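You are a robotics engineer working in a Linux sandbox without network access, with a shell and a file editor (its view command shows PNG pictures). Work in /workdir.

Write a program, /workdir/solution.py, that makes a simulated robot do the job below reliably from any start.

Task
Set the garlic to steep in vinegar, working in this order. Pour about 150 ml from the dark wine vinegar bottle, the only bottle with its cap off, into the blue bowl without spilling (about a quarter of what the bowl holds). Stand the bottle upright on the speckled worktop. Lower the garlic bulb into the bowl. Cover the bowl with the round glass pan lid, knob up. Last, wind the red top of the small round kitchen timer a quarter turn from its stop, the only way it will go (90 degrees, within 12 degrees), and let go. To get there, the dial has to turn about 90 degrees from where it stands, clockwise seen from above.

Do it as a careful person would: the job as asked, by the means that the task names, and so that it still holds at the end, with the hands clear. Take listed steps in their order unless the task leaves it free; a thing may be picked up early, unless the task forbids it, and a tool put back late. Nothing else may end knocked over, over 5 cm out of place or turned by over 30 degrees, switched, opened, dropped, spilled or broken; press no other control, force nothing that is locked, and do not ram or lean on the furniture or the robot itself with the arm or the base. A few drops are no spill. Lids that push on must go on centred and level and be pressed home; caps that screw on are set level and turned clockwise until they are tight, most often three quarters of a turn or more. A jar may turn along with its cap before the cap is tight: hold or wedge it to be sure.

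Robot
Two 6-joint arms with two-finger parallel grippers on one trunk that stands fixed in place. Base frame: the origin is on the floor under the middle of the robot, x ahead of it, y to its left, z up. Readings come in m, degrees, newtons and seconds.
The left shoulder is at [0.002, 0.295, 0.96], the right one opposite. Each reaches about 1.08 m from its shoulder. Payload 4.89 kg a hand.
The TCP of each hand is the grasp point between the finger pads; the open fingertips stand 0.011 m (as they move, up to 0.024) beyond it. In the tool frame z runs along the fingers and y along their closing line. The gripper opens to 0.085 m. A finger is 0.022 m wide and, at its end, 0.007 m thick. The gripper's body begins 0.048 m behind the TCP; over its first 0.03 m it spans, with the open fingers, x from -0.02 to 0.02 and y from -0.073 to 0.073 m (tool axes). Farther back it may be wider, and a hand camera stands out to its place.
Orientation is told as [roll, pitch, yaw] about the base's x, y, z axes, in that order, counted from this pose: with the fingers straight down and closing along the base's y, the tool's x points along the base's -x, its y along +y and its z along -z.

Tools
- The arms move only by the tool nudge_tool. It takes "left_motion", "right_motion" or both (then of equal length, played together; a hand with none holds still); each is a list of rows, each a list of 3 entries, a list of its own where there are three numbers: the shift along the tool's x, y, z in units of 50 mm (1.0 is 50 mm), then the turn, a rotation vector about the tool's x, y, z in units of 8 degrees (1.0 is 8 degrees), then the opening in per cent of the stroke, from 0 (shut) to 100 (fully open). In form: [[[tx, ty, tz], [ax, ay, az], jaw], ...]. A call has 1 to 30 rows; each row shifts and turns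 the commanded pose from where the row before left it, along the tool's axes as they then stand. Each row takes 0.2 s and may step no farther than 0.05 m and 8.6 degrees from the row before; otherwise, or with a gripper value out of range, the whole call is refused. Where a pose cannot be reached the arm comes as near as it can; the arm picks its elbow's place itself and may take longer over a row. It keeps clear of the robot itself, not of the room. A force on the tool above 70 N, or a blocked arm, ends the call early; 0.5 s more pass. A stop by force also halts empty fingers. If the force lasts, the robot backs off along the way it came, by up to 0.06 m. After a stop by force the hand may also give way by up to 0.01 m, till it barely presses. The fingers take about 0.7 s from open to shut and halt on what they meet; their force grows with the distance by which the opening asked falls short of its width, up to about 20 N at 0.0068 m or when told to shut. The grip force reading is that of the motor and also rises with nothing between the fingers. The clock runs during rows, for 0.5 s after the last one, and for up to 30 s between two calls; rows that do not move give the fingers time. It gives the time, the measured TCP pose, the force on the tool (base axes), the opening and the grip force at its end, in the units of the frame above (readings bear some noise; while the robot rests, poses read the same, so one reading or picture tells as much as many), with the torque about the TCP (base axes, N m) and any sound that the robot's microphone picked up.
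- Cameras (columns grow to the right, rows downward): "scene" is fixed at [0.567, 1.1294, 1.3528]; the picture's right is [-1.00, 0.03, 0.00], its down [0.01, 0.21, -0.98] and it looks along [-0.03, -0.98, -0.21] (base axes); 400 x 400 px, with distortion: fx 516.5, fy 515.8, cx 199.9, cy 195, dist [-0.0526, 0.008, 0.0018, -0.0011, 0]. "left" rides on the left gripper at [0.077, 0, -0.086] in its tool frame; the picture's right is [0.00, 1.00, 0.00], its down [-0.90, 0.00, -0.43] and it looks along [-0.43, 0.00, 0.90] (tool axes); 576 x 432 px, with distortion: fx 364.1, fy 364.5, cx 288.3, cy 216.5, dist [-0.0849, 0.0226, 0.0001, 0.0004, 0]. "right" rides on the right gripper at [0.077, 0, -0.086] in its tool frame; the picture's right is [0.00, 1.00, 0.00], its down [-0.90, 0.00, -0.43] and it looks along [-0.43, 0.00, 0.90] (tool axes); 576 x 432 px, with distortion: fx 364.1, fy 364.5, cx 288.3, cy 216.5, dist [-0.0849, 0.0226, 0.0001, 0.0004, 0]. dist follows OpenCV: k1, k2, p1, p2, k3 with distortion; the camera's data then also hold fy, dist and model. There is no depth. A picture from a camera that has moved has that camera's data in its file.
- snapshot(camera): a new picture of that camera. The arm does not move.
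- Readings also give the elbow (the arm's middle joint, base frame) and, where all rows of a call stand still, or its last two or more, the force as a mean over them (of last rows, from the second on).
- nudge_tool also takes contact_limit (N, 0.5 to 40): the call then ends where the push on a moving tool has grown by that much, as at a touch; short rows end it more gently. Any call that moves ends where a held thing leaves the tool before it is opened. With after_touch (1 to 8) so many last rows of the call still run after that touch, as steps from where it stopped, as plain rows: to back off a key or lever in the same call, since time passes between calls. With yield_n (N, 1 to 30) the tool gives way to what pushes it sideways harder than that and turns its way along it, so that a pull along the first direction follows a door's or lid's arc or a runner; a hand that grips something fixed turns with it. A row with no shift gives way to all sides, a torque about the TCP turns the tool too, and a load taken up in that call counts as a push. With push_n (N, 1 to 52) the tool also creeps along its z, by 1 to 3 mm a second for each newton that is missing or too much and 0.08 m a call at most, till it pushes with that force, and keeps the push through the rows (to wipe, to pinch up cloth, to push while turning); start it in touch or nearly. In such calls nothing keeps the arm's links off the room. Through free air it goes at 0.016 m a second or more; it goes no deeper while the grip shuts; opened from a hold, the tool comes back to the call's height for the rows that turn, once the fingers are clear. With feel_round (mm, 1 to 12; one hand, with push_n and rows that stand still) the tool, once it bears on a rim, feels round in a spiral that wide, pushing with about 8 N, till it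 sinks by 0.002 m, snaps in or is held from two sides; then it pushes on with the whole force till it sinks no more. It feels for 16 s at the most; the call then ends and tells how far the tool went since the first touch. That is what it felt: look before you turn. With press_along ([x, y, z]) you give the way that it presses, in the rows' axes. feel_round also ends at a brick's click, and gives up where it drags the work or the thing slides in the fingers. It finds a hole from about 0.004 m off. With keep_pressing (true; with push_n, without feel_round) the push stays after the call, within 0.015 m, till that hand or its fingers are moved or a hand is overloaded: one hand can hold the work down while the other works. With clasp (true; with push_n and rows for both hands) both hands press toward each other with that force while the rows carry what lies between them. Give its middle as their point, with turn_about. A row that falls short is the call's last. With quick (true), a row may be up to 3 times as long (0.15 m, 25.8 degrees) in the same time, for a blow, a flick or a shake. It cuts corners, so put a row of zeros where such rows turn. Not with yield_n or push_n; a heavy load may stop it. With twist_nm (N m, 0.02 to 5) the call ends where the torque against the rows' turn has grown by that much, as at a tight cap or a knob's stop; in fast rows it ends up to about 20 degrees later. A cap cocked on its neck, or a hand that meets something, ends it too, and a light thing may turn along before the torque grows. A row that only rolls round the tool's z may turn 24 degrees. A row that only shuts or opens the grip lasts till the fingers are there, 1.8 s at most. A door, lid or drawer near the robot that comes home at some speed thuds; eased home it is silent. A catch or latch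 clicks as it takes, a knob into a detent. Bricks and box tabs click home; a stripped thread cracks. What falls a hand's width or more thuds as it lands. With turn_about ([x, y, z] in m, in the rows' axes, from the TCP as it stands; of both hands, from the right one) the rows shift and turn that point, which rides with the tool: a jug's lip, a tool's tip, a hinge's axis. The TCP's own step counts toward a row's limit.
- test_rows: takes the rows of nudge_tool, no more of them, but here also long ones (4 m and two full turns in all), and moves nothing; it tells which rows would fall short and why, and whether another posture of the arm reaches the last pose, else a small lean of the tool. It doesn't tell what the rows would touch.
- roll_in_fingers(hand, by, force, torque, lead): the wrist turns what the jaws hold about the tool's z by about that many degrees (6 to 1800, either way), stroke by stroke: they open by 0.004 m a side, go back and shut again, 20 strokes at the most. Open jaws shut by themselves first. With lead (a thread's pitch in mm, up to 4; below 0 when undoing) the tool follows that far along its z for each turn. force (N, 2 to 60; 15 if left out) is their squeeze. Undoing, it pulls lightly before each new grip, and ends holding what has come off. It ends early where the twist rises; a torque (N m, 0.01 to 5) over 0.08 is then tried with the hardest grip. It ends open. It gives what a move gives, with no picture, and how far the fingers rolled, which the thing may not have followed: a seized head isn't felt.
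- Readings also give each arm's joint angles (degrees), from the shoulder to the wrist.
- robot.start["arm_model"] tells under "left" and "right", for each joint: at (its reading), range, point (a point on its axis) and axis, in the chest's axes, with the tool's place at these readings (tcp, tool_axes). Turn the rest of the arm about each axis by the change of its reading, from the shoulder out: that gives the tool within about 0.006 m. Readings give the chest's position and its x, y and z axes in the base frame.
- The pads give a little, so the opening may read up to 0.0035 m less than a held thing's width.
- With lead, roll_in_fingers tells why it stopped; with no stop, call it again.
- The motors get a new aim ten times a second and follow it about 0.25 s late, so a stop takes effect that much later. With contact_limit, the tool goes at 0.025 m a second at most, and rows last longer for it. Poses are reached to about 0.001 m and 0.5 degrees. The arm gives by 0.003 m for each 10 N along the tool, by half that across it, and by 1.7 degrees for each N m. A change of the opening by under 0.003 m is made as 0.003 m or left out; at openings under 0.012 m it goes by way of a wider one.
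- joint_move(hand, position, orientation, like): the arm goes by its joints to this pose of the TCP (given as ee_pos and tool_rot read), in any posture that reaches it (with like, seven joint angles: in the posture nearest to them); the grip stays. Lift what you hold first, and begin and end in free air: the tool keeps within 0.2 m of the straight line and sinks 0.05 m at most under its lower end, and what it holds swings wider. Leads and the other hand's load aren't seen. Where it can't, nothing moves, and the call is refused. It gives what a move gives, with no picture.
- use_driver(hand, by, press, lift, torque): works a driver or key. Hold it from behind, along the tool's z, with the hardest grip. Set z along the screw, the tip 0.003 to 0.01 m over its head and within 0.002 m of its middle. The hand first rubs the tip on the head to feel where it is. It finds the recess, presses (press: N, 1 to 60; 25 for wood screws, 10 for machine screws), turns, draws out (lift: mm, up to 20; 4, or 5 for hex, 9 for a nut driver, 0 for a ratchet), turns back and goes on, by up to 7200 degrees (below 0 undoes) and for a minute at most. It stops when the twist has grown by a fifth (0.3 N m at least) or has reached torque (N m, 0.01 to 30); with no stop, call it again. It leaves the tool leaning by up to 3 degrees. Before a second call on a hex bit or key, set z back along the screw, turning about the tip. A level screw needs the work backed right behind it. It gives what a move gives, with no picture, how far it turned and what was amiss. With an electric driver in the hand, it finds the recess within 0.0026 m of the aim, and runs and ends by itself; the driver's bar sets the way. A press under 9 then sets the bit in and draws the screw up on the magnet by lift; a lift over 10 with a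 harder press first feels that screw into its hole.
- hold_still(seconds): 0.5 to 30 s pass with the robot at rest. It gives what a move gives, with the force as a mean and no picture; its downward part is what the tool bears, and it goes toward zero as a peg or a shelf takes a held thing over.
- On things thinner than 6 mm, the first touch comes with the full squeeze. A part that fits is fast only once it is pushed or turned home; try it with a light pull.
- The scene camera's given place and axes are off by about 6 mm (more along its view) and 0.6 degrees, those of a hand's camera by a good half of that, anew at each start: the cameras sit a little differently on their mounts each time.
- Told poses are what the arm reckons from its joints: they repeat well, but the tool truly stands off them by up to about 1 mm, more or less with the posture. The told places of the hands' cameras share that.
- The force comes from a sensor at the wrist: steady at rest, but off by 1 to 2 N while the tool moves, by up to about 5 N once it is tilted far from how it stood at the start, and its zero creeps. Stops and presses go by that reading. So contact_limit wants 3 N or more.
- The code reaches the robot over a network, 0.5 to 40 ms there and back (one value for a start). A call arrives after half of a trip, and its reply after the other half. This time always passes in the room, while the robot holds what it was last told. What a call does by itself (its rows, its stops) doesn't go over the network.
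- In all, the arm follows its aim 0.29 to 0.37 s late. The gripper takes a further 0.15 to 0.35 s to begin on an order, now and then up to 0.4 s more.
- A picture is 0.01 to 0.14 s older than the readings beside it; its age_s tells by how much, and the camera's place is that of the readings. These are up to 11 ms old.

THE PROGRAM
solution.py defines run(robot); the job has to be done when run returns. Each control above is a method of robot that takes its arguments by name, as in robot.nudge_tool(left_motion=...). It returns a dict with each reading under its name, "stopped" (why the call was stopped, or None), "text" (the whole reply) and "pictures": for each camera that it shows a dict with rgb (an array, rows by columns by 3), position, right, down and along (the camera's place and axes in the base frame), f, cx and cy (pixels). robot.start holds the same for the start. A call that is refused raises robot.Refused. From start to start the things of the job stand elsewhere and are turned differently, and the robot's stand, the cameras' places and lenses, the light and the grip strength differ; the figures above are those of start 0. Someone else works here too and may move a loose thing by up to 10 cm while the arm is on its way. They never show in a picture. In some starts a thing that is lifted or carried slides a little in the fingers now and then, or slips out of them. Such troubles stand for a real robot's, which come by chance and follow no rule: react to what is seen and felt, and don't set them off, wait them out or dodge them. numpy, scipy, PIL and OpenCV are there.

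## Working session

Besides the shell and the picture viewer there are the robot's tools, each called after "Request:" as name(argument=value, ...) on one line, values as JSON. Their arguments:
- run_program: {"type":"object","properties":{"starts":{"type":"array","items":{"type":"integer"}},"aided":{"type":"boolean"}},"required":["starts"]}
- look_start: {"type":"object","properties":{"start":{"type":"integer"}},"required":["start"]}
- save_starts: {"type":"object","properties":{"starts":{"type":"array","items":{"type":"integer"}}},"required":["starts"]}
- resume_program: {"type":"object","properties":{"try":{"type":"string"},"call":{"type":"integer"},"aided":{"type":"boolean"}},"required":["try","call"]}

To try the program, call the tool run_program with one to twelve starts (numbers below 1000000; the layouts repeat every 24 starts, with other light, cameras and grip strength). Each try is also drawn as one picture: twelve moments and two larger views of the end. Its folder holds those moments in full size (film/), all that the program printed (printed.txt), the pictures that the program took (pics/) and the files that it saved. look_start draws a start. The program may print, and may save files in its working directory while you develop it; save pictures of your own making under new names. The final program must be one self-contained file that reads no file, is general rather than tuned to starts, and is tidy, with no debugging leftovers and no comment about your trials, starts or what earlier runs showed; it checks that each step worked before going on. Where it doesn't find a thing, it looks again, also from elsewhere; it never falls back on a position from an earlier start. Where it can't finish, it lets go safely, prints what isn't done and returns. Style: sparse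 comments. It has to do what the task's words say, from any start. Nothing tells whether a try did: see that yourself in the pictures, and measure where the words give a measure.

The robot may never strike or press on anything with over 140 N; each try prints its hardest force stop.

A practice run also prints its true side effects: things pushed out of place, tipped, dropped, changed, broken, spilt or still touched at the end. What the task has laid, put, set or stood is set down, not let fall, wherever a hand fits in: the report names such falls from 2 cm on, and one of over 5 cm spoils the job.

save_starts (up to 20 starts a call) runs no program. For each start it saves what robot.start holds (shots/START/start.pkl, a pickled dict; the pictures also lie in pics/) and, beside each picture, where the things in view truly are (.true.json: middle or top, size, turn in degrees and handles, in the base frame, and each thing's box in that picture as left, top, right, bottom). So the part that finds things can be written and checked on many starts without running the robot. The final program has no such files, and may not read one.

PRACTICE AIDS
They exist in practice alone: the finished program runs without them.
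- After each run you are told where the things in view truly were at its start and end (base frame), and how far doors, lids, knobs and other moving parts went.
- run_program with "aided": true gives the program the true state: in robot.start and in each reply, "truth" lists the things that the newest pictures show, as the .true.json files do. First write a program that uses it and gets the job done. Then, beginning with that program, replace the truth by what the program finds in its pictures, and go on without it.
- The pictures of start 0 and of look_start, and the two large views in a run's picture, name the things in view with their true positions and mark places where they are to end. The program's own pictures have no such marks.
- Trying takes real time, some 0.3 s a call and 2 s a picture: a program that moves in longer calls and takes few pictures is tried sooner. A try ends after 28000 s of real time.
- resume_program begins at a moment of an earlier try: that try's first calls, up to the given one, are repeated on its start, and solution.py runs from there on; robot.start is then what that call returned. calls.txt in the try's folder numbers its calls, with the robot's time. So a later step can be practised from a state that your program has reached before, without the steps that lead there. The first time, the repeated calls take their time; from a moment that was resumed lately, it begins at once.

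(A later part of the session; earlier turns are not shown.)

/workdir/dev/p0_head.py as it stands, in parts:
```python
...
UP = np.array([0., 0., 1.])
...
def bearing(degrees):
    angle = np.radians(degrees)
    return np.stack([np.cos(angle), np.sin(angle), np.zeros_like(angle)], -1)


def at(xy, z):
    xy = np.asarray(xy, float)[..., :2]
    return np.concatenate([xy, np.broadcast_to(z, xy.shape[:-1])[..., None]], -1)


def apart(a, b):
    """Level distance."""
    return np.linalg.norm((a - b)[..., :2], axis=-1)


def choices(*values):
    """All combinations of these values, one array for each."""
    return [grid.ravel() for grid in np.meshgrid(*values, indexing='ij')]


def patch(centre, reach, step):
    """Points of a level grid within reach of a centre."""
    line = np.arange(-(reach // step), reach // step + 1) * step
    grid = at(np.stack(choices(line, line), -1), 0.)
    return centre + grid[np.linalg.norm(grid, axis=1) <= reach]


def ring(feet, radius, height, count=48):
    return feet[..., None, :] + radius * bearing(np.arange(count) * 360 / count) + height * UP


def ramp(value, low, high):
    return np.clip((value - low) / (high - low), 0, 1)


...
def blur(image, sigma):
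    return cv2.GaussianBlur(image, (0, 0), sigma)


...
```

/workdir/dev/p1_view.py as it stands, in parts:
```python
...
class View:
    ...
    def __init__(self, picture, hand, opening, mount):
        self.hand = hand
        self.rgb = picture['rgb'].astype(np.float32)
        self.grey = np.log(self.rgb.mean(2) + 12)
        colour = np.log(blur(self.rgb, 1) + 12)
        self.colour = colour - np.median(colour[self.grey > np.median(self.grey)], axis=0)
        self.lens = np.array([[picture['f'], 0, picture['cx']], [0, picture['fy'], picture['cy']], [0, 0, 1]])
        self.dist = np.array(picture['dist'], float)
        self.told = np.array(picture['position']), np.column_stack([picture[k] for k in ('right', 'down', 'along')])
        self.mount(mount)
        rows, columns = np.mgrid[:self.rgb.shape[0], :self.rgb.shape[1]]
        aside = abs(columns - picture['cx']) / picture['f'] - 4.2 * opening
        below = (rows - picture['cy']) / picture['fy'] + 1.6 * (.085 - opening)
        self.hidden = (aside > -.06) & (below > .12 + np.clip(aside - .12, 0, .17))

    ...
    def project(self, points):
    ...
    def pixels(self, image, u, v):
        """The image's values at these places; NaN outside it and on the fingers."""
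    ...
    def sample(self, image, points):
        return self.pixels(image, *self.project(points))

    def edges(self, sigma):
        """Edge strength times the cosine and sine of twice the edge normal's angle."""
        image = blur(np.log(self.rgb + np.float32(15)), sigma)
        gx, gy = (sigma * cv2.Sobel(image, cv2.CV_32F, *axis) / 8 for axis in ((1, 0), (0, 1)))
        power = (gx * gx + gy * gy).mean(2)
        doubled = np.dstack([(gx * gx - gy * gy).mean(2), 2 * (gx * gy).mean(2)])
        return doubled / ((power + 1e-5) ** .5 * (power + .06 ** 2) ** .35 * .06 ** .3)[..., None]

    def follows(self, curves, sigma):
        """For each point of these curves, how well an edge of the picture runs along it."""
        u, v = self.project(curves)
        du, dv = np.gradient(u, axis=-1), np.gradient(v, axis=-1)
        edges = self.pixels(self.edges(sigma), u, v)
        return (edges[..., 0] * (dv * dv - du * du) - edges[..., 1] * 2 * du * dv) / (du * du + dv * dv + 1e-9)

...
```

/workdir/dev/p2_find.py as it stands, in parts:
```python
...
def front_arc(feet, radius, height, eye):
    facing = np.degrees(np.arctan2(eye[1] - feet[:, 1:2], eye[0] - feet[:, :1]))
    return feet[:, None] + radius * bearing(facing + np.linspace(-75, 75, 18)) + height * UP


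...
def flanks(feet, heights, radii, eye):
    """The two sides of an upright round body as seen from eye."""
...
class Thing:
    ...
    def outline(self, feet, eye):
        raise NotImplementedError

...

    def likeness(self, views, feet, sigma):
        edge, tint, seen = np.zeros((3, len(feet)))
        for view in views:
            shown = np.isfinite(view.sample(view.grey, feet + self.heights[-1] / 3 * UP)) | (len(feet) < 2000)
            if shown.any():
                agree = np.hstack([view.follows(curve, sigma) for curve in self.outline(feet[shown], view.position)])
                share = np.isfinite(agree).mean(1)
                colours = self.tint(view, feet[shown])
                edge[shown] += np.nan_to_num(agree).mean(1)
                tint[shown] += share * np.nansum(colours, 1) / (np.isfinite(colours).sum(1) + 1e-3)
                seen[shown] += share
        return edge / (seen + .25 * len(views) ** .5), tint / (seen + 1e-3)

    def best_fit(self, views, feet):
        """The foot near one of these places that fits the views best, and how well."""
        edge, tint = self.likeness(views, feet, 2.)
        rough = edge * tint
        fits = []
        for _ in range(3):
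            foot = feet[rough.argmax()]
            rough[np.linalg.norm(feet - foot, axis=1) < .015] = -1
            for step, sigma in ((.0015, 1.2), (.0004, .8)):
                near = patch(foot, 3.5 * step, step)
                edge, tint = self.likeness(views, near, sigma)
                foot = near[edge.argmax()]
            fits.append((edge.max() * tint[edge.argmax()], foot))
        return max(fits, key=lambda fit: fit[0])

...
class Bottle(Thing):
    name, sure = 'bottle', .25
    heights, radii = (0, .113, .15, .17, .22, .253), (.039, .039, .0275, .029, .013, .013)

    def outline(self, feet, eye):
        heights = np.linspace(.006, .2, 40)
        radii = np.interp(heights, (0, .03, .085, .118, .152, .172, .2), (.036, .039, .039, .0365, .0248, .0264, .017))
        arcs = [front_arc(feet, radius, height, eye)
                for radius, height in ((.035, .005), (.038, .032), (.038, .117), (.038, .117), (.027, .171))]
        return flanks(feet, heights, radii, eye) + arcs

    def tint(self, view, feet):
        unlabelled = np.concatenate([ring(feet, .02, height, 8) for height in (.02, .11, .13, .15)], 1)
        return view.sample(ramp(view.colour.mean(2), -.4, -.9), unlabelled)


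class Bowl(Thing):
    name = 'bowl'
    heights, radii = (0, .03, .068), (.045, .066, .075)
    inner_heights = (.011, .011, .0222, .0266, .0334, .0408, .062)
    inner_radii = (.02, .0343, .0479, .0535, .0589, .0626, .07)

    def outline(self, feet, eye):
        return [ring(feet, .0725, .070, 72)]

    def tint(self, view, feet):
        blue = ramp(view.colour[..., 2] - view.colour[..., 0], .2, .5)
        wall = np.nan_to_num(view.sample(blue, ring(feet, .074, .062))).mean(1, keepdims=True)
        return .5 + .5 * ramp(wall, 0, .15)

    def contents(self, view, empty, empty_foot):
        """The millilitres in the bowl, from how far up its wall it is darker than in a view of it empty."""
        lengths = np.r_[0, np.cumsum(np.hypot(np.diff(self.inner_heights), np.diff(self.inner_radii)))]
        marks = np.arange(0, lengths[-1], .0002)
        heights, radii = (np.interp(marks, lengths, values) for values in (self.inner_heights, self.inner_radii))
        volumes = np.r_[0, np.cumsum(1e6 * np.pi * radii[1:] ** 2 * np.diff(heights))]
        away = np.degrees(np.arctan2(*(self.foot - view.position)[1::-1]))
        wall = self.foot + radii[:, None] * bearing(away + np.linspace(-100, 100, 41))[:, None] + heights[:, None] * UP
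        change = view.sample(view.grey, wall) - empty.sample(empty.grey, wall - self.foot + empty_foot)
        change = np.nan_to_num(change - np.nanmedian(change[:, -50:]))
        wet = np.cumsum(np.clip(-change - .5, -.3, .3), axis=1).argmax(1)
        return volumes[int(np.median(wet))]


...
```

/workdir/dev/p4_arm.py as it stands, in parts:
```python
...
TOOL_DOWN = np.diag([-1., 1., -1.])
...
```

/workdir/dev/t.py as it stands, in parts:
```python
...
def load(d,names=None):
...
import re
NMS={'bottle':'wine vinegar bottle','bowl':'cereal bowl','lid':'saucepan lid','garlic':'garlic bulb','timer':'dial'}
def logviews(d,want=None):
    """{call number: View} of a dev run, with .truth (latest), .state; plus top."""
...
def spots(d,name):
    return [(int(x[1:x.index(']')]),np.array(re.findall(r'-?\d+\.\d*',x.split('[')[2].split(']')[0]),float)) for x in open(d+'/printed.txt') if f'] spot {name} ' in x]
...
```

View /workdir/dev/m.png

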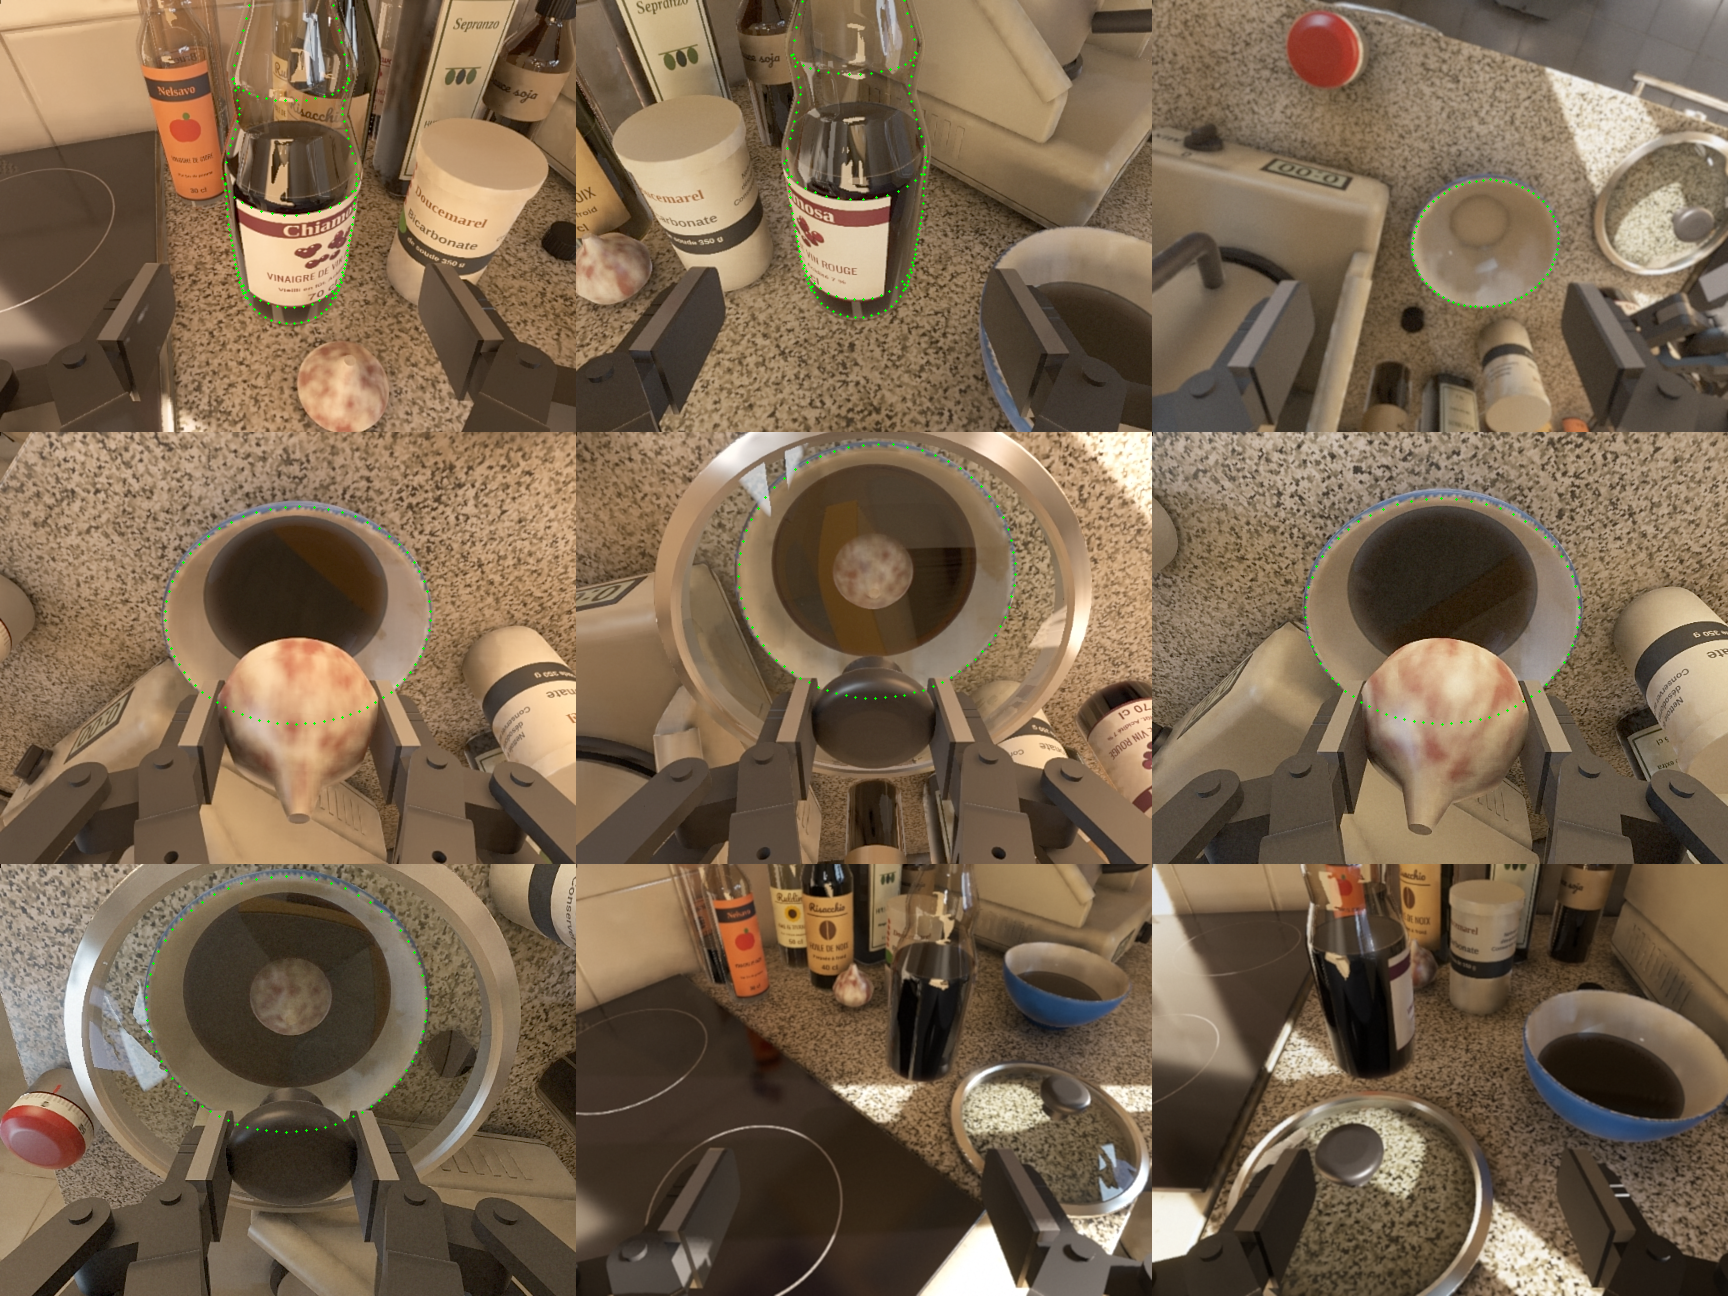

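```bash
cd /workdir/dev; cat > c15.py <<'E'
from t import *
for d in sys.argv[1:]:
    d='/workdir/runs/'+d; start,log=pickle.load(open(d+'/log.pk','rb')); st=dict(start); k=0
    for i,(n,a,o) in enumerate(log,1):
        if n!='snapshot': st.update(o); continue
        t={t['name']:t for t in o['truth']}.get('wine vinegar bottle')
        if t and .07<st['left_opening']<.08:
            k+=1
            if k%8!=1 and log[i+1][0]=='snapshot' : continue
            R=Rotation.from_euler('xyz',st['left_tool_rot'],degrees=True).as_matrix()@TOOL_DOWN
            print(i,(1e3*R.T@(np.array(t['centre'])-st['left_ee_pos'])).round(1),'tilt',t['tilt'],st['left_opening'],st['left_finger_force'],st['left_contact_force'])
    for i,(n,a,o) in enumerate(log,1):
        if a.get('contact_limit')==4: print(i,o['left_ee_pos'],o['left_tool_rot'],o['left_contact_force'],o['stopped'][:30], '| before',log[i-2][2].get('left_contact_force'),'| after',log[i][2]['left_ee_pos'],log[i][2]['left_contact_force'])
E
python3 c15.py 008_start1 008_start3 008_start10; grep -h "set down b\|lifted 0.07\|poured" ../runs/008*/printed.txt
```

```text
40 [28.4  0.6 -7.8] tilt 0 0.0775 42.7 [-0.8, 1.5, -11.8]
56 [29.7  1.2 -8.3] tilt 71 0.0775 42.5 [-1.7, 0.2, -11.8]
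72 [30.   1.6 -8.8] tilt 80 0.0775 42.2 [-1.4, 0.4, -11.7]
88 [29.8  1.3 -9.1] tilt 82 0.0775 42.7 [-1.7, 0.1, -11.6]
104 [30.4  1.2 -8.8] tilt 83 0.0775 42.2 [-1.2, 0.2, -10.4]
106 [29.7  1.8 -9.2] tilt 83 0.0775 42.4 [-1.3, 0.3, -10.6]
109 [22.3  0.  -7.3] tilt 0 0.0772 41.2 [-0.8, 1.4, -10.5]
112 [0.7469, 0.0605, 1.0497] [-0.1, 70.4, 164.8] [-0.1, 0.8, -7.9] stopped in row 14 (left hand): | before [-0.2, 1.0, -9.8] | after [0.7469, 0.0605, 1.0498] [-0.5, 0.9, -0.7]
141 [0.5595, -0.1418, 0.9849] [0.0, -13.0, -40.0] [-0.2, 0.4, 0.6] stopped in row 13 (left hand): | before [-0.4, 0.5, -0.7] | after [0.5595, -0.1418, 0.9849] [0.1, 0.2, 0.3]
168 [0.5589, -0.1415, 1.0849] [-0.5, -10.1, -79.7] [0.3, 0.3, -1.5] stopped in row 13 (left hand): | before None | after [0.5588, -0.1415, 1.0849] [0.0, 0.1, -0.2]
40 [29.5  0.6 -8.2] tilt 0 0.0775 40.7 [-0.7, 1.0, -12.6]
56 [29.5  0.4 -8.5] tilt 71 0.0775 40.5 [-1.4, 1.7, -12.0]
72 [29.2  0.1 -8.8] tilt 80 0.0775 40.7 [-1.0, 1.6, -12.2]
88 [29.6 -0.1 -8.4] tilt 82 0.0775 40.2 [-1.1, 1.4, -11.6]
104 [29.4 -0.4 -8.8] tilt 83 0.0775 41.0 [-1.4, 1.7, -11.0]
107 [30.1 -0.3 -8. ] tilt 0 0.0775 40.2 [-0.6, 1.3, -11.0]
110 [0.6383, -0.1066, 1.0411] [-0.8, 70.2, 134.3] [-0.3, 1.0, -9.4] stopped in row 18 (left hand): | before [-1.3, 1.6, -10.6] | after [0.6383, -0.1066, 1.0412] [-0.6, 1.1, -1.6]
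135 [0.4846, -0.1445, 0.9858] [-0.1, -13.2, -39.8] [-0.1, 0.2, 0.6] stopped in row 13 (left hand): | before [-0.6, 0.6, -1.2] | after [0.4846, -0.1445, 0.9859] [-0.1, 0.4, -0.1]
158 [0.4851, -0.1468, 1.0731] [0.1, -10.2, 70.3] [-0.7, 0.3, -2.1] stopped in row 17 (left hand): | before None | after [0.4851, -0.1468, 1.0731] [-0.7, 0.2, 0.5]
40 [29.1  0.5 -7.4] tilt 0 0.0776 41.0 [1.8, -2.8, -8.2]
56 [29.8  0.  -7.2] tilt 70 0.0776 40.8 [1.7, -3.6, -6.2]
72 [29.8 -0.2 -7.7] tilt 80 0.0776 40.6 [1.2, -4.2, -5.3]
88 [29.4  0.3 -7.2] tilt 82 0.0776 40.1 [1.7, -4.5, -5.2]
104 [29.5 -0.2 -7.8] tilt 83 0.0776 40.5 [1.1, -3.5, -4.5]
107 [29.4  0.5 -7.8] tilt 0 0.0776 40.5 [1.5, -3.1, -6.4]
110 [0.817, 0.0483, 1.0411] [0.0, 70.0, 175.1] [1.3, -3.6, -3.2] stopped in row 17 (left hand): | before [1.1, -3.1, -5.7] | after [0.8171, 0.0483, 1.0413] [1.9, -3.1, 2.8]
148 [0.639, -0.1998, 0.9857] [0.2, -13.0, -39.8] [0.9, 0.4, 1.1] stopped in row 13 (left hand): | before [0.9, -0.1, -0.2] | after [0.639, -0.1999, 0.9857] [0.8, 0.1, 0.3]
167 [0.6402, -0.1967, 1.0733] [-0.1, -10.3, -79.7] [-0.3, -0.2, -1.6] stopped in row 18 (left hand): | before None | after [0.6402, -0.1967, 1.0733] [0.1, -0.1, 0.2]
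[37]   lifted 0.0775 F [ -0.7   1.2 -12.1] M [-0.12 -0.2  -0.08] TRUE [0.759, 0.109, 1.083] 0 
[109] poured 152.39320592225607 F [ -0.8   1.4 -10.5]
[112] set down bottle True above 0.0084 F [-0.1  0.8 -7.9]
Done: about 152 ml poured, timer wound by 91 degrees
[37]   lifted 0.0776 F [ 1.5 -3.4 -8.9] M [0.25 0.32 0.39] TRUE [0.854, 0.06, 1.083] 0 
[107] poured 147.4355889746736 F [ 1.5 -3.1 -6.4]
[110] set down bottle True above 0.0 F [ 1.3 -3.6 -3.2]
Done: about 147 ml poured, timer wound by 91 degrees
[37]   lifted 0.0775 F [ -1.3   1.3 -12. ] M [-0.04 -0.18 -0.09] TRUE [0.804, 0.11, 1.083] 0 
[107] poured 149.08103725168388 F [ -0.6   1.3 -11. ]
[110] set down bottle True above 0.0003 F [-0.3  1.  -9.4]
Done: about 149 ml poured, timer wound by 91 degrees
[37]   lifted 0.0775 F [  0.1   2.  -10.2] M [-0.08  0.13 -0.24] TRUE [0.72, 0.116, 1.082] 0 
[113] poured 157.4148675692369 F [ 0.1  1.9 -7.5]
[116] set down bottle True above 0.005 F [ 0.5 -0.4 -5.7]
```

```bash
cd /workdir/dev; python3 - <<'E'
s=open('p1_view.py').read()
s=s.replace("        self.rgb = picture['rgb'].astype(np.float32)\n        self.grey = np.log(self.rgb.mean(2) + 12)\n        colour = np.log(blur(self.rgb, 1) + 12)\n        self.colour = colour - np.median(colour[self.grey > np.median(self.grey)], axis=0)\n",
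"        self.rgb = picture['rgb']\n        self.grey = np.log(self.rgb.mean(2, dtype=np.float32) + 12)\n        colour = np.log(blur(self.rgb + np.float32(12), 1))\n        self.colour = colour - np.median(colour[self.grey > np.median(self.grey)], axis=0)\n        self.edge_images = {}\n")
s=s.replace("        edges = self.pixels(self.edges(sigma), u, v)\n","        if sigma not in self.edge_images:\n            self.edge_images[sigma] = self.edges(sigma)\n        edges = self.pixels(self.edge_images[sigma], u, v)\n")
open('p1_view.py','w').write(s)
s=open('p2_find.py').read()
a=s.index("    def likeness("); b=s.index("    def best_fit(")
s=s[:a]+'''    def likeness(self, views, feet, sigma):
        """For each foot, how well edges follow the thing's outline and how well its colour fits."""
        edge, tint, seen = np.zeros((3, len(feet)))
        for view in views:
            middles = feet + self.heights[-1] / 3 * UP
            u, v = view.project(middles)
            shown = np.flatnonzero((abs(u - view.lens[0, 2]) < 330) & (abs(v - view.lens[1, 2]) < 260))
            for part in np.array_split(shown, len(shown) // 2000 + 1) if len(shown) else ():
                zoom = np.clip(np.round(.7 / np.linalg.norm(middles[part] - view.position, axis=1).mean()) / 2, 1, 2)
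                curves = self.outline(feet[part], view.position)
                agree = np.hstack([view.follows(curve, sigma * zoom) for curve in curves])
                share = np.isfinite(agree).mean(1)
                colours = self.tint(view, feet[part])
                edge[part] += np.nan_to_num(agree).mean(1)
                tint[part] += share * np.nansum(colours, 1) / (np.isfinite(colours).sum(1) + 1e-3)
                seen[part] += share
        return edge / (seen + .25 * len(views) ** .5), tint / (seen + 1e-3)

'''+s[b:]
a=s.index("        heights = np.linspace(.006"); b=s.index("class Bowl")
s=s[:a]+'''        heights = np.arange(.006, self.dark_to, .005)
        radii = np.interp(heights, (0, .03, .085, .118, .152, .172, .2), (.036, .039, .039, .0365, .0248, .0264, .017))
        arcs = ((.035, .005), (.035, .005), (.038, .032), (.038, .117), (.038, .117), (.027, .171))
        return flanks(feet, heights, radii, eye) + [front_arc(feet, r, h, eye) for r, h in arcs if h < self.dark_to]

    def tint(self, view, feet):
        unlabelled = np.hstack([front_arc(feet, r, h, view.position) for r, h in ((.032, .016), (.028, .124))])
        return view.sample(ramp(view.colour.mean(2), -.4, -.9), unlabelled)


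'''+s[b:]
s=s.replace("(.039, .039, .0275, .029, .013, .013)\n","(.039, .039, .0275, .029, .013, .013)\n    dark_to = .2\n")
open('p2_find.py','w').write(s)
E
cat > c16.py <<'E'
from t import *
from scipy.optimize import minimize
out=[]
for d in sys.argv[1:]:
    d='/workdir/runs/'+d; V,top=logviews(d,range(38,112)); V={i:v for i,v in V.items() if v.hand=='right'}
    b=Bowl(); e=V[min(V)]; b.foot=b.best_fit([e],patch(at(e.truth['cereal bowl']['centre'],top),.006,.002))[1]
    for i,v in V.items():
        ml=b.contents(v,e,b.foot)
        if ml<3: continue
        ch=v.grey-e.grey; ch-=np.nanmedian(v.sample(ch,ring(b.foot,.068,.062))); dark=np.nan_to_num(np.clip(-blur(ch,.6),0,1))
        away=np.degrees(np.arctan2(*(b.foot-v.position)[1::-1])); az=bearing(away+np.linspace(-125,125,80))
        f=lambda x:-np.mean(v.sample(dark,b.foot+(x[0]-.001)*az+x[1]*UP)-v.sample(dark,b.foot+(x[0]+.001)*az+x[1]*UP))
        R,H=choices(np.arange(.03,.064,.001),np.arange(.004,.04,.001))
        P=lambda dr:b.foot+(R[:,None,None]+dr)*az+H[:,None,None]*UP
        k=np.mean(v.sample(dark,P(-.001))-v.sample(dark,P(.001)),1).argmax()
        r=minimize(f,[R[k],H[k]],method='Nelder-Mead',options=dict(initial_simplex=np.array([[0,0],[.0005,0],[0,.0005]])+[R[k],H[k]],xatol=2e-5))
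        out.append((ml,*r.x,-r.fun))
out=np.array(sorted(out))
for c in np.array_split(out,12): print(c.mean(0).round(4), c[:,1:3].std(0).round(4))
E
python3 c16.py 008_start1 008_start3 008_start10
cat > c17.py <<'E'
from t import *
CL={c.name:c for c in (Bottle,Bowl,Garlic,Lid,Timer)}
for d in sys.argv[2:]:
    d='/workdir/runs/'+d; name=sys.argv[1]; S=spots(d,name); V,top=logviews(d,[i for i,_ in S]); o=[]
    pour=[int(x[1:x.index(']')]) for x in open(d+'/printed.txt') if '] poured' in x][0]
    for i,f in S:
        v=V[i]; th=CL[name](); th.dark_to=.2 if i<pour else .13
        tr=at(v.truth[NMS[name]]['centre'],f[2]); feet=patch(tr,.12,.004)
        s,p=th.best_fit([v],feet); s2,p2=th.best_fit([v],feet[apart(feet,tr)>.02])
        o.append(f'{i}:{s:.2f}/{s2:.2f} e{1e3*apart(p,tr):.1f}')
    print(d[-8:],' | '.join(o))
E
for n in bowl bottle garlic lid timer; do echo $n; python3 c17.py $n 008_start1 008_start3 008_start10; done
```

```text
[16.3683  0.0391  0.0144  0.5021] [0.002  0.0024]
[35.6115  0.0434  0.0185  0.5723] [0.0008 0.0019]
[46.4439  0.0457  0.0199  0.5305] [0.0005 0.0008]
[56.9682  0.0473  0.0221  0.5853] [0.0007 0.0005]
[69.2827  0.0494  0.0237  0.5893] [0.0006 0.0007]
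[80.9633  0.0509  0.0258  0.5582] [0.0005 0.0009]
[95.0914  0.0525  0.0284  0.5875] [0.0004 0.0008]
[109.7725   0.0541   0.0294   0.6207] [0.0004 0.0006]
[118.109    0.0549   0.0302   0.5617] [0.0002 0.0005]
[125.7649   0.0557   0.0304   0.5814] [0.0003 0.0005]
[134.8529   0.0564   0.0315   0.6013] [0.0003 0.0001]
[147.1178   0.0574   0.034    0.3922] [0.0003 0.0009]
bowl
8_start1 31:0.62/0.10 e1.9 | 40:0.60/0.10 e2.0 | 127:0.51/0.16 e1.1 | 131:0.43/0.18 e2.4 | 133:0.51/0.32 e4.1 | 135:0.69/0.30 e3.5 | 137:0.58/0.30 e2.8 | 139:0.53/0.15 e1.1 | 153:0.52/0.37 e1.3 | 157:0.39/0.27 e2.5 | 159:0.40/0.27 e3.6 | 161:0.47/0.31 e2.9 | 163:0.69/0.51 e3.6 | 165:0.62/0.28 e2.9 | 167:0.36/0.33 e1.2
8_start3 31:0.73/0.12 e1.2 | 40:0.70/0.13 e1.2 | 125:0.43/0.18 e2.4 | 129:0.50/0.17 e1.7 | 131:0.53/0.25 e0.8 | 133:0.37/0.17 e3.0 | 147:0.50/0.35 e0.4 | 151:0.46/0.28 e1.6 | 153:0.46/0.26 e2.4 | 155:0.56/0.17 e1.6 | 157:0.57/0.24 e0.8
_start10 31:0.73/0.14 e0.8 | 40:0.77/0.14 e1.5 | 138:0.44/0.16 e1.3 | 142:0.51/0.19 e1.1 | 144:0.58/0.44 e0.4 | 146:0.52/0.16 e1.1 | 160:0.37/0.35 e3.2 | 164:0.70/0.37 e0.5 | 166:0.54/0.30 e0.8
bottle
8_start1 33:0.44/0.23 e0.8 | 115:0.43/0.22 e1.2
8_start3 33:0.44/0.22 e0.4 | 113:0.39/0.14 e1.2
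_start10 33:0.43/0.43 e120.8 | 113:0.54/0.24 e0.4
garlic
8_start1 120:0.49/0.19 e2.6 | 144:0.66/0.28 e2.4
8_start3 118:0.77/0.15 e1.9 | 138:0.63/0.20 e2.4
_start10 118:0.60/0.15 e1.1 | 125:0.49/0.16 e1.1 | 129:0.39/0.23 e0.4 | 131:0.48/0.14 e1.4 | 151:0.52/0.31 e0.6
lid
8_start1 146:0.83/0.22 e2.1 | 171:0.70/0.36 e2.8
8_start3 140:0.84/0.23 e0.8 | 161:0.73/0.24 e1.1
_start10 153:0.79/0.21 e0.0 | 170:0.78/0.34 e0.4
timer
8_start1 174:0.94/0.13 e0.6
8_start3 164:0.86/0.17 e0.6
_start10 173:0.90/0.16 e0.4
```

```bash
cd /workdir; ls; ls dev runs; wc -l dev/p*.py; cat dev/build.py dev/hook.py; cat dev/p0_head.py dev/p1_view.py
```

```text
dev
pics
runs
shots
solution.py
start0
dev:
base.py
build.py
c1.py
c10.py
c11.py
c12.py
c13.py
c14.py
c15.py
c16.py
c17.py
c2.py
c3.py
c4.py
c5.py
c6.py
c7.py
c8.py
c9.py
hook.py
k1.py
k2.py
lay.py
m.png
m2.png
mont.py
nook.py
p0_head.py
p1_view.py
p2_find.py
p3_room.py
p4_arm.py
p5_plan.py
p6_job.py
prof.py
summ.py
summ2.py
t.py
vis.py

runs:
003_start2
004_start2
005_start2
006_start1
007_start10
007_start12
007_start15
007_start18
007_start3
007_start5
008_start1
008_start10
008_start3
008_start5
   89 dev/p0_head.py
  153 dev/p1_view.py
  197 dev/p2_find.py
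   67 dev/p3_room.py
  153 dev/p4_arm.py
  227 dev/p5_plan.py
  372 dev/p6_job.py
   25 dev/prof.py
 1283 total
import glob,sys,re
s=''.join(open(f).read() for f in sorted(glob.glob('/workdir/dev/p[0-9]_*.py')))
if 'final' in sys.argv: s=''.join(l for l in s.splitlines(True) if not l.strip().startswith('DBG('))
else: s+=open('/workdir/dev/hook.py').read()
compile(s,'s','exec'); open('/workdir/solution.py','w').write(s); print(len(s.splitlines()),'lines')


# ---- dev only ----
import pickle, time as _time
np.set_printoptions(precision=4, suppress=True, linewidth=170)
_T = {}
_NM = {'bottle': 'wine vinegar bottle', 'bowl': 'cereal bowl', 'lid': 'saucepan lid', 'garlic': 'garlic bulb', 'timer': 'dial'}
_LOG = []
def DBG(*a, truth=None, room=None):
    if truth is not None and _NM[truth.name] in _T:
        t = _T[_NM[truth.name]]; a += ('TRUE', t['centre'], t.get('tilt'), t.get('now', ''))
    if room is not None:
        H = (room.distance < 0).sum(2) * room.LAYER
        im = cv2.applyColorMap((H / .39 * 255).astype(np.uint8), cv2.COLORMAP_TURBO); im[H == 0] = 40; im[(H == 0) & room.bare[::3, ::3]] = 110
        cv2.imwrite('room.png', im)
    print(f'[{len(_LOG)}]', *a)
class _Proxy:
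    def __init__(s, r): s.r = r; s.start = r.start; s.Refused = r.Refused
    def __getattr__(s, n):
        def f(**k):
            o = getattr(s.r, n)(**k)
            _LOG.append((n, k, o))
            for t in o.get('truth') or []: _T[t['name']] = t
            if o.get('stopped') and not k.get('contact_limit'): print('   STOPPED', o['stopped'])
            for l in o.get('text', '').split('\n'):
                if 'microphone' in l or 'sound' in l or 'heard' in l: print('   SOUND', l[:200])
            return o
        return f
_run = run
def run(robot):
    try: _run(_Proxy(robot))
    finally:
        pickle.dump((robot.start, _LOG), open('log.pk', 'wb')); print('cpu', round(_time.process_time()), 'calls', len(_LOG))
"""Pour vinegar into the bowl, add the garlic, cover the bowl and wind the timer."""
import collections
import functools
import itertools

import cv2
import numpy as np
from scipy import ndimage
from scipy.optimize import least_squares
from scipy.spatial.transform import Rotation, Slerp

UP = np.array([0., 0., 1.])

# The part of the room that is mapped: its corner and its size in 1 mm cells.
MAP_CORNER = np.array([.28, -.72])
MAP_CELLS = (800, 1000)


class Trouble(Exception):
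    """The job cannot go on."""


class Setback(Trouble):
    """A step went wrong and may be tried again."""


# Geometry

def turn(vector):
    return Rotation.from_rotvec(vector).as_matrix()


def turn_between(a, b):
    """Rotation vector, in the axes of a, that takes a to b."""
    return Rotation.from_matrix(np.swapaxes(a, -1, -2) @ b).as_rotvec()


def aim(heading, dip, roll=180):
    """Tool axes that point to a compass heading and dip below level; at roll 0 the camera is on top."""
    angles = np.stack(np.broadcast_arrays(heading, 90 + np.asarray(dip), np.asarray(roll) + 180), -1)
    return Rotation.from_euler('ZYZ', angles, degrees=True).as_matrix()


def bearing(degrees):
    angle = np.radians(degrees)
    return np.stack([np.cos(angle), np.sin(angle), np.zeros_like(angle)], -1)


def at(xy, z):
    xy = np.asarray(xy, float)[..., :2]
    return np.concatenate([xy, np.broadcast_to(z, xy.shape[:-1])[..., None]], -1)


def apart(a, b):
    """Level distance."""
    return np.linalg.norm((a - b)[..., :2], axis=-1)


def choices(*values):
    """All combinations of these values, one array for each."""
    return [grid.ravel() for grid in np.meshgrid(*values, indexing='ij')]


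def patch(centre, reach, step):
    """Points of a level grid within reach of a centre."""
    line = np.arange(-(reach // step), reach // step + 1) * step
    grid = at(np.stack(choices(line, line), -1), 0.)
    return centre + grid[np.linalg.norm(grid, axis=1) <= reach]


def ring(feet, radius, height, count=48):
    return feet[..., None, :] + radius * bearing(np.arange(count) * 360 / count) + height * UP


def ramp(value, low, high):
    return np.clip((value - low) / (high - low), 0, 1)


def map_points(step=1):
    cells = np.mgrid[:MAP_CELLS[0]:step, :MAP_CELLS[1]:step]
    return np.moveaxis(cells, 0, -1) / 1000 + MAP_CORNER


def blur(image, sigma):
    return cv2.GaussianBlur(image, (0, 0), sigma)


def disc(radius):
    return cv2.getStructuringElement(cv2.MORPH_ELLIPSE, (2 * radius + 1,) * 2)


# Pictures

class View:
    """A picture of a hand camera and where it was taken from."""

    def __init__(self, picture, hand, opening, mount):
        self.hand = hand
        self.rgb = picture['rgb']
        self.grey = np.log(self.rgb.mean(2, dtype=np.float32) + 12)
        colour = np.log(blur(self.rgb + np.float32(12), 1))
        self.colour = colour - np.median(colour[self.grey > np.median(self.grey)], axis=0)
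        self.edge_images = {}
        self.lens = np.array([[picture['f'], 0, picture['cx']], [0, picture['fy'], picture['cy']], [0, 0, 1]])
        self.dist = np.array(picture['dist'], float)
        self.told = np.array(picture['position']), np.column_stack([picture[k] for k in ('right', 'down', 'along')])
        self.mount(mount)
        rows, columns = np.mgrid[:self.rgb.shape[0], :self.rgb.shape[1]]
        aside = abs(columns - picture['cx']) / picture['f'] - 4.2 * opening
        below = (rows - picture['cy']) / picture['fy'] + 1.6 * (.085 - opening)
        self.hidden = (aside > -.06) & (below > .12 + np.clip(aside - .12, 0, .17))

    def mount(self, error):
        position, axes = self.told
        self.position, self.axes = position + axes @ error[:3], axes @ turn(error[3:])

    def project(self, points):
        x, y, depth = np.moveaxis((points - self.position) @ self.axes, -1, 0)
        ahead = depth > .7 * np.hypot(x, y)
        x, y = (np.where(ahead, v, 9) / np.where(ahead, depth, 1) for v in (x, y))
        k1, k2, p1, p2, k3 = self.dist
        r2 = np.minimum(x * x + y * y, 2)
        radial = 1 + r2 * (k1 + r2 * (k2 + r2 * k3))
        return (self.lens[0, 0] * (x * radial + 2 * p1 * x * y + p2 * (r2 + 2 * x * x)) + self.lens[0, 2],
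                self.lens[1, 1] * (y * radial + 2 * p2 * x * y + p1 * (r2 + 2 * y * y)) + self.lens[1, 2])

    def pixels(self, image, u, v):
        """The image's values at these places; NaN outside it and on the fingers."""
        image = image.astype(np.float32)
        image[self.hidden] = np.nan
        block = (u.size // 1024 + 1, 1024)
        places = (np.resize(np.nan_to_num(a, nan=-9).astype(np.float32), block) for a in (u, v))
        values = cv2.remap(image, *places, cv2.INTER_LINEAR, borderValue=(np.nan,) * 4)
        return values.reshape(-1, *image.shape[2:])[:u.size].reshape(u.shape + image.shape[2:])

    def sample(self, image, points):
        return self.pixels(image, *self.project(points))

    def edges(self, sigma):
        """Edge strength times the cosine and sine of twice the edge normal's angle."""
        image = blur(np.log(self.rgb + np.float32(15)), sigma)
        gx, gy = (sigma * cv2.Sobel(image, cv2.CV_32F, *axis) / 8 for axis in ((1, 0), (0, 1)))
        power = (gx * gx + gy * gy).mean(2)
        doubled = np.dstack([(gx * gx - gy * gy).mean(2), 2 * (gx * gy).mean(2)])
        return doubled / ((power + 1e-5) ** .5 * (power + .06 ** 2) ** .35 * .06 ** .3)[..., None]

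    def follows(self, curves, sigma):
        """For each point of these curves, how well an edge of the picture runs along it."""
        u, v = self.project(curves)
        du, dv = np.gradient(u, axis=-1), np.gradient(v, axis=-1)
        if sigma not in self.edge_images:
            self.edge_images[sigma] = self.edges(sigma)
        edges = self.pixels(self.edge_images[sigma], u, v)
        return (edges[..., 0] * (dv * dv - du * du) - edges[..., 1] * 2 * du * dv) / (du * du + dv * dv + 1e-9)

    def speckle(self, top):
        """The fine pattern of the map's plane at this height, and where it is in the picture."""
        flat = self.sample(self.grey, at(map_points(), top))
        fine = blur(flat, .9) - blur(flat, 2.5)
        return .1 * np.tanh(np.nan_to_num(fine) / .1), np.isfinite(fine)


def match_speckle(first, second, top):
    """Pairs of map points at which two speckle() patterns show the same spot."""
    (a, seen_a), (b, seen_b) = first, second
    half, reach = 13, 13
    shared = cv2.erode((seen_a & seen_b).astype(np.uint8), np.ones((2 * half + 1,) * 2))
    margin = half + reach
    pairs = []
    for i in range(margin, MAP_CELLS[0] - margin, 24):
        for j in range(margin, MAP_CELLS[1] - margin, 24):
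            patch = a[i - half:i + half + 1, j - half:j + half + 1]
            if not shared[i, j] or patch.std() < .015:
                continue
            fit = cv2.matchTemplate(b[i - margin:i + margin + 1, j - margin:j + margin + 1], patch, cv2.TM_CCOEFF_NORMED)
            u, v = np.unravel_index(fit.argmax(), fit.shape)
            if fit[u, v] < .6 or min(u, v) == 0 or max(u, v) == 2 * reach or (fit > .7 * fit[u, v]).sum() > 22:
                continue
            shift = [k - reach + (lo - hi) / (2 * (lo + hi - 2 * fit[u, v]) - 1e-9)
                     for k, lo, hi in ((u, fit[u - 1, v], fit[u + 1, v]), (v, fit[u, v - 1], fit[u, v + 1]))]
            pairs.append([(i, j), (i + shift[0], j + shift[1])])
    return at(np.reshape(pairs, (-1, 2, 2)) / 1000 + MAP_CORNER, top)


def worktop_height(first, second):
    heights = np.arange(.84, 1.05, .015)
    counts = np.array([len(match_speckle(first.speckle(z), second.speckle(z), z)) for z in heights])
    if counts.max() < 8:
        raise Trouble('the speckled worktop is not in sight')
    best = counts > .6 * counts.max()
    return np.average(heights[best], weights=counts[best])


def calibrate(views, top):
    """The worktop's height and each camera's error on its mount, from the speckle seen in all views."""
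    spread = np.r_[.05, np.tile([.004] * 3 + [.005] * 3, 2), np.tile([.0004] * 3 + [.0012] * 3, len(views))]
    guess = np.r_[top, np.zeros(len(spread) - 1)]

    def apply(values):
        mounts = {'left': values[1:7], 'right': values[7:13]}
        for view, own in zip(views, values[13:].reshape(-1, 6)):
            view.mount(mounts[view.hand] + own)
        return values[0], mounts

    def landing(view, rays, height):
        rays = rays @ view.axes.T
        return view.position[:2] + rays[:, :2] * (height - view.position[2]) / rays[:, 2:]

    def misfit(values):
        height = apply(values)[0]
        gaps = [(landing(a, rays_a, height) - landing(b, rays_b, height)).ravel() for a, rays_a, b, rays_b in links]
        return np.concatenate([np.arcsinh(gap / .0003) for gap in gaps] + [(values - guess) / spread])

    unknowns = guess
    for _ in range(2):
        patterns = [view.speckle(top) for view in views]
        links = []
        for i, a in enumerate(views):
            for j, b in enumerate(views[:i]):
                pairs = match_speckle(patterns[i], patterns[j], top)
                if len(pairs) >= 5:
                    links.append((a, (pairs[:, 0] - a.position) @ a.axes, b, (pairs[:, 1] - b.position) @ b.axes))
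        unknowns = least_squares(misfit, unknowns, x_scale=spread, max_nfev=25).x
        top, mounts = apply(unknowns)
    return top, mounts


def bare_cells(views, top):
    """For each view, the map cells in which it shows the same speckle as a view from another place."""
    slopes = [np.gradient(view.speckle(top)[0]) for view in views]
    power = [blur(gx * gx + gy * gy, 2.5) + 2e-5 for gx, gy in slopes]
    bare = np.zeros((len(views), *MAP_CELLS), np.uint8)
    for i, j in itertools.combinations(range(len(views)), 2):
        if np.linalg.norm(views[i].position - views[j].position) > .05:
            (ax, ay), (bx, by) = slopes[i], slopes[j]
            scale = np.sqrt(power[i] * power[j])
            xx, yy, xy = (blur(product, 2.5) / scale for product in (ax * bx, ay * by, ax * by + ay * bx))
            alike = (xx + yy > .6) & (xx + yy - np.hypot(xx - yy, xy) > .1)
            alike = cv2.morphologyEx(alike.astype(np.uint8), cv2.MORPH_OPEN, disc(2))
            _, labels, stats, _ = cv2.connectedComponentsWithStats(alike)
            bare[[i, j]] |= (stats[:, cv2.CC_STAT_AREA] > 300)[labels] & alike
    return bare
```

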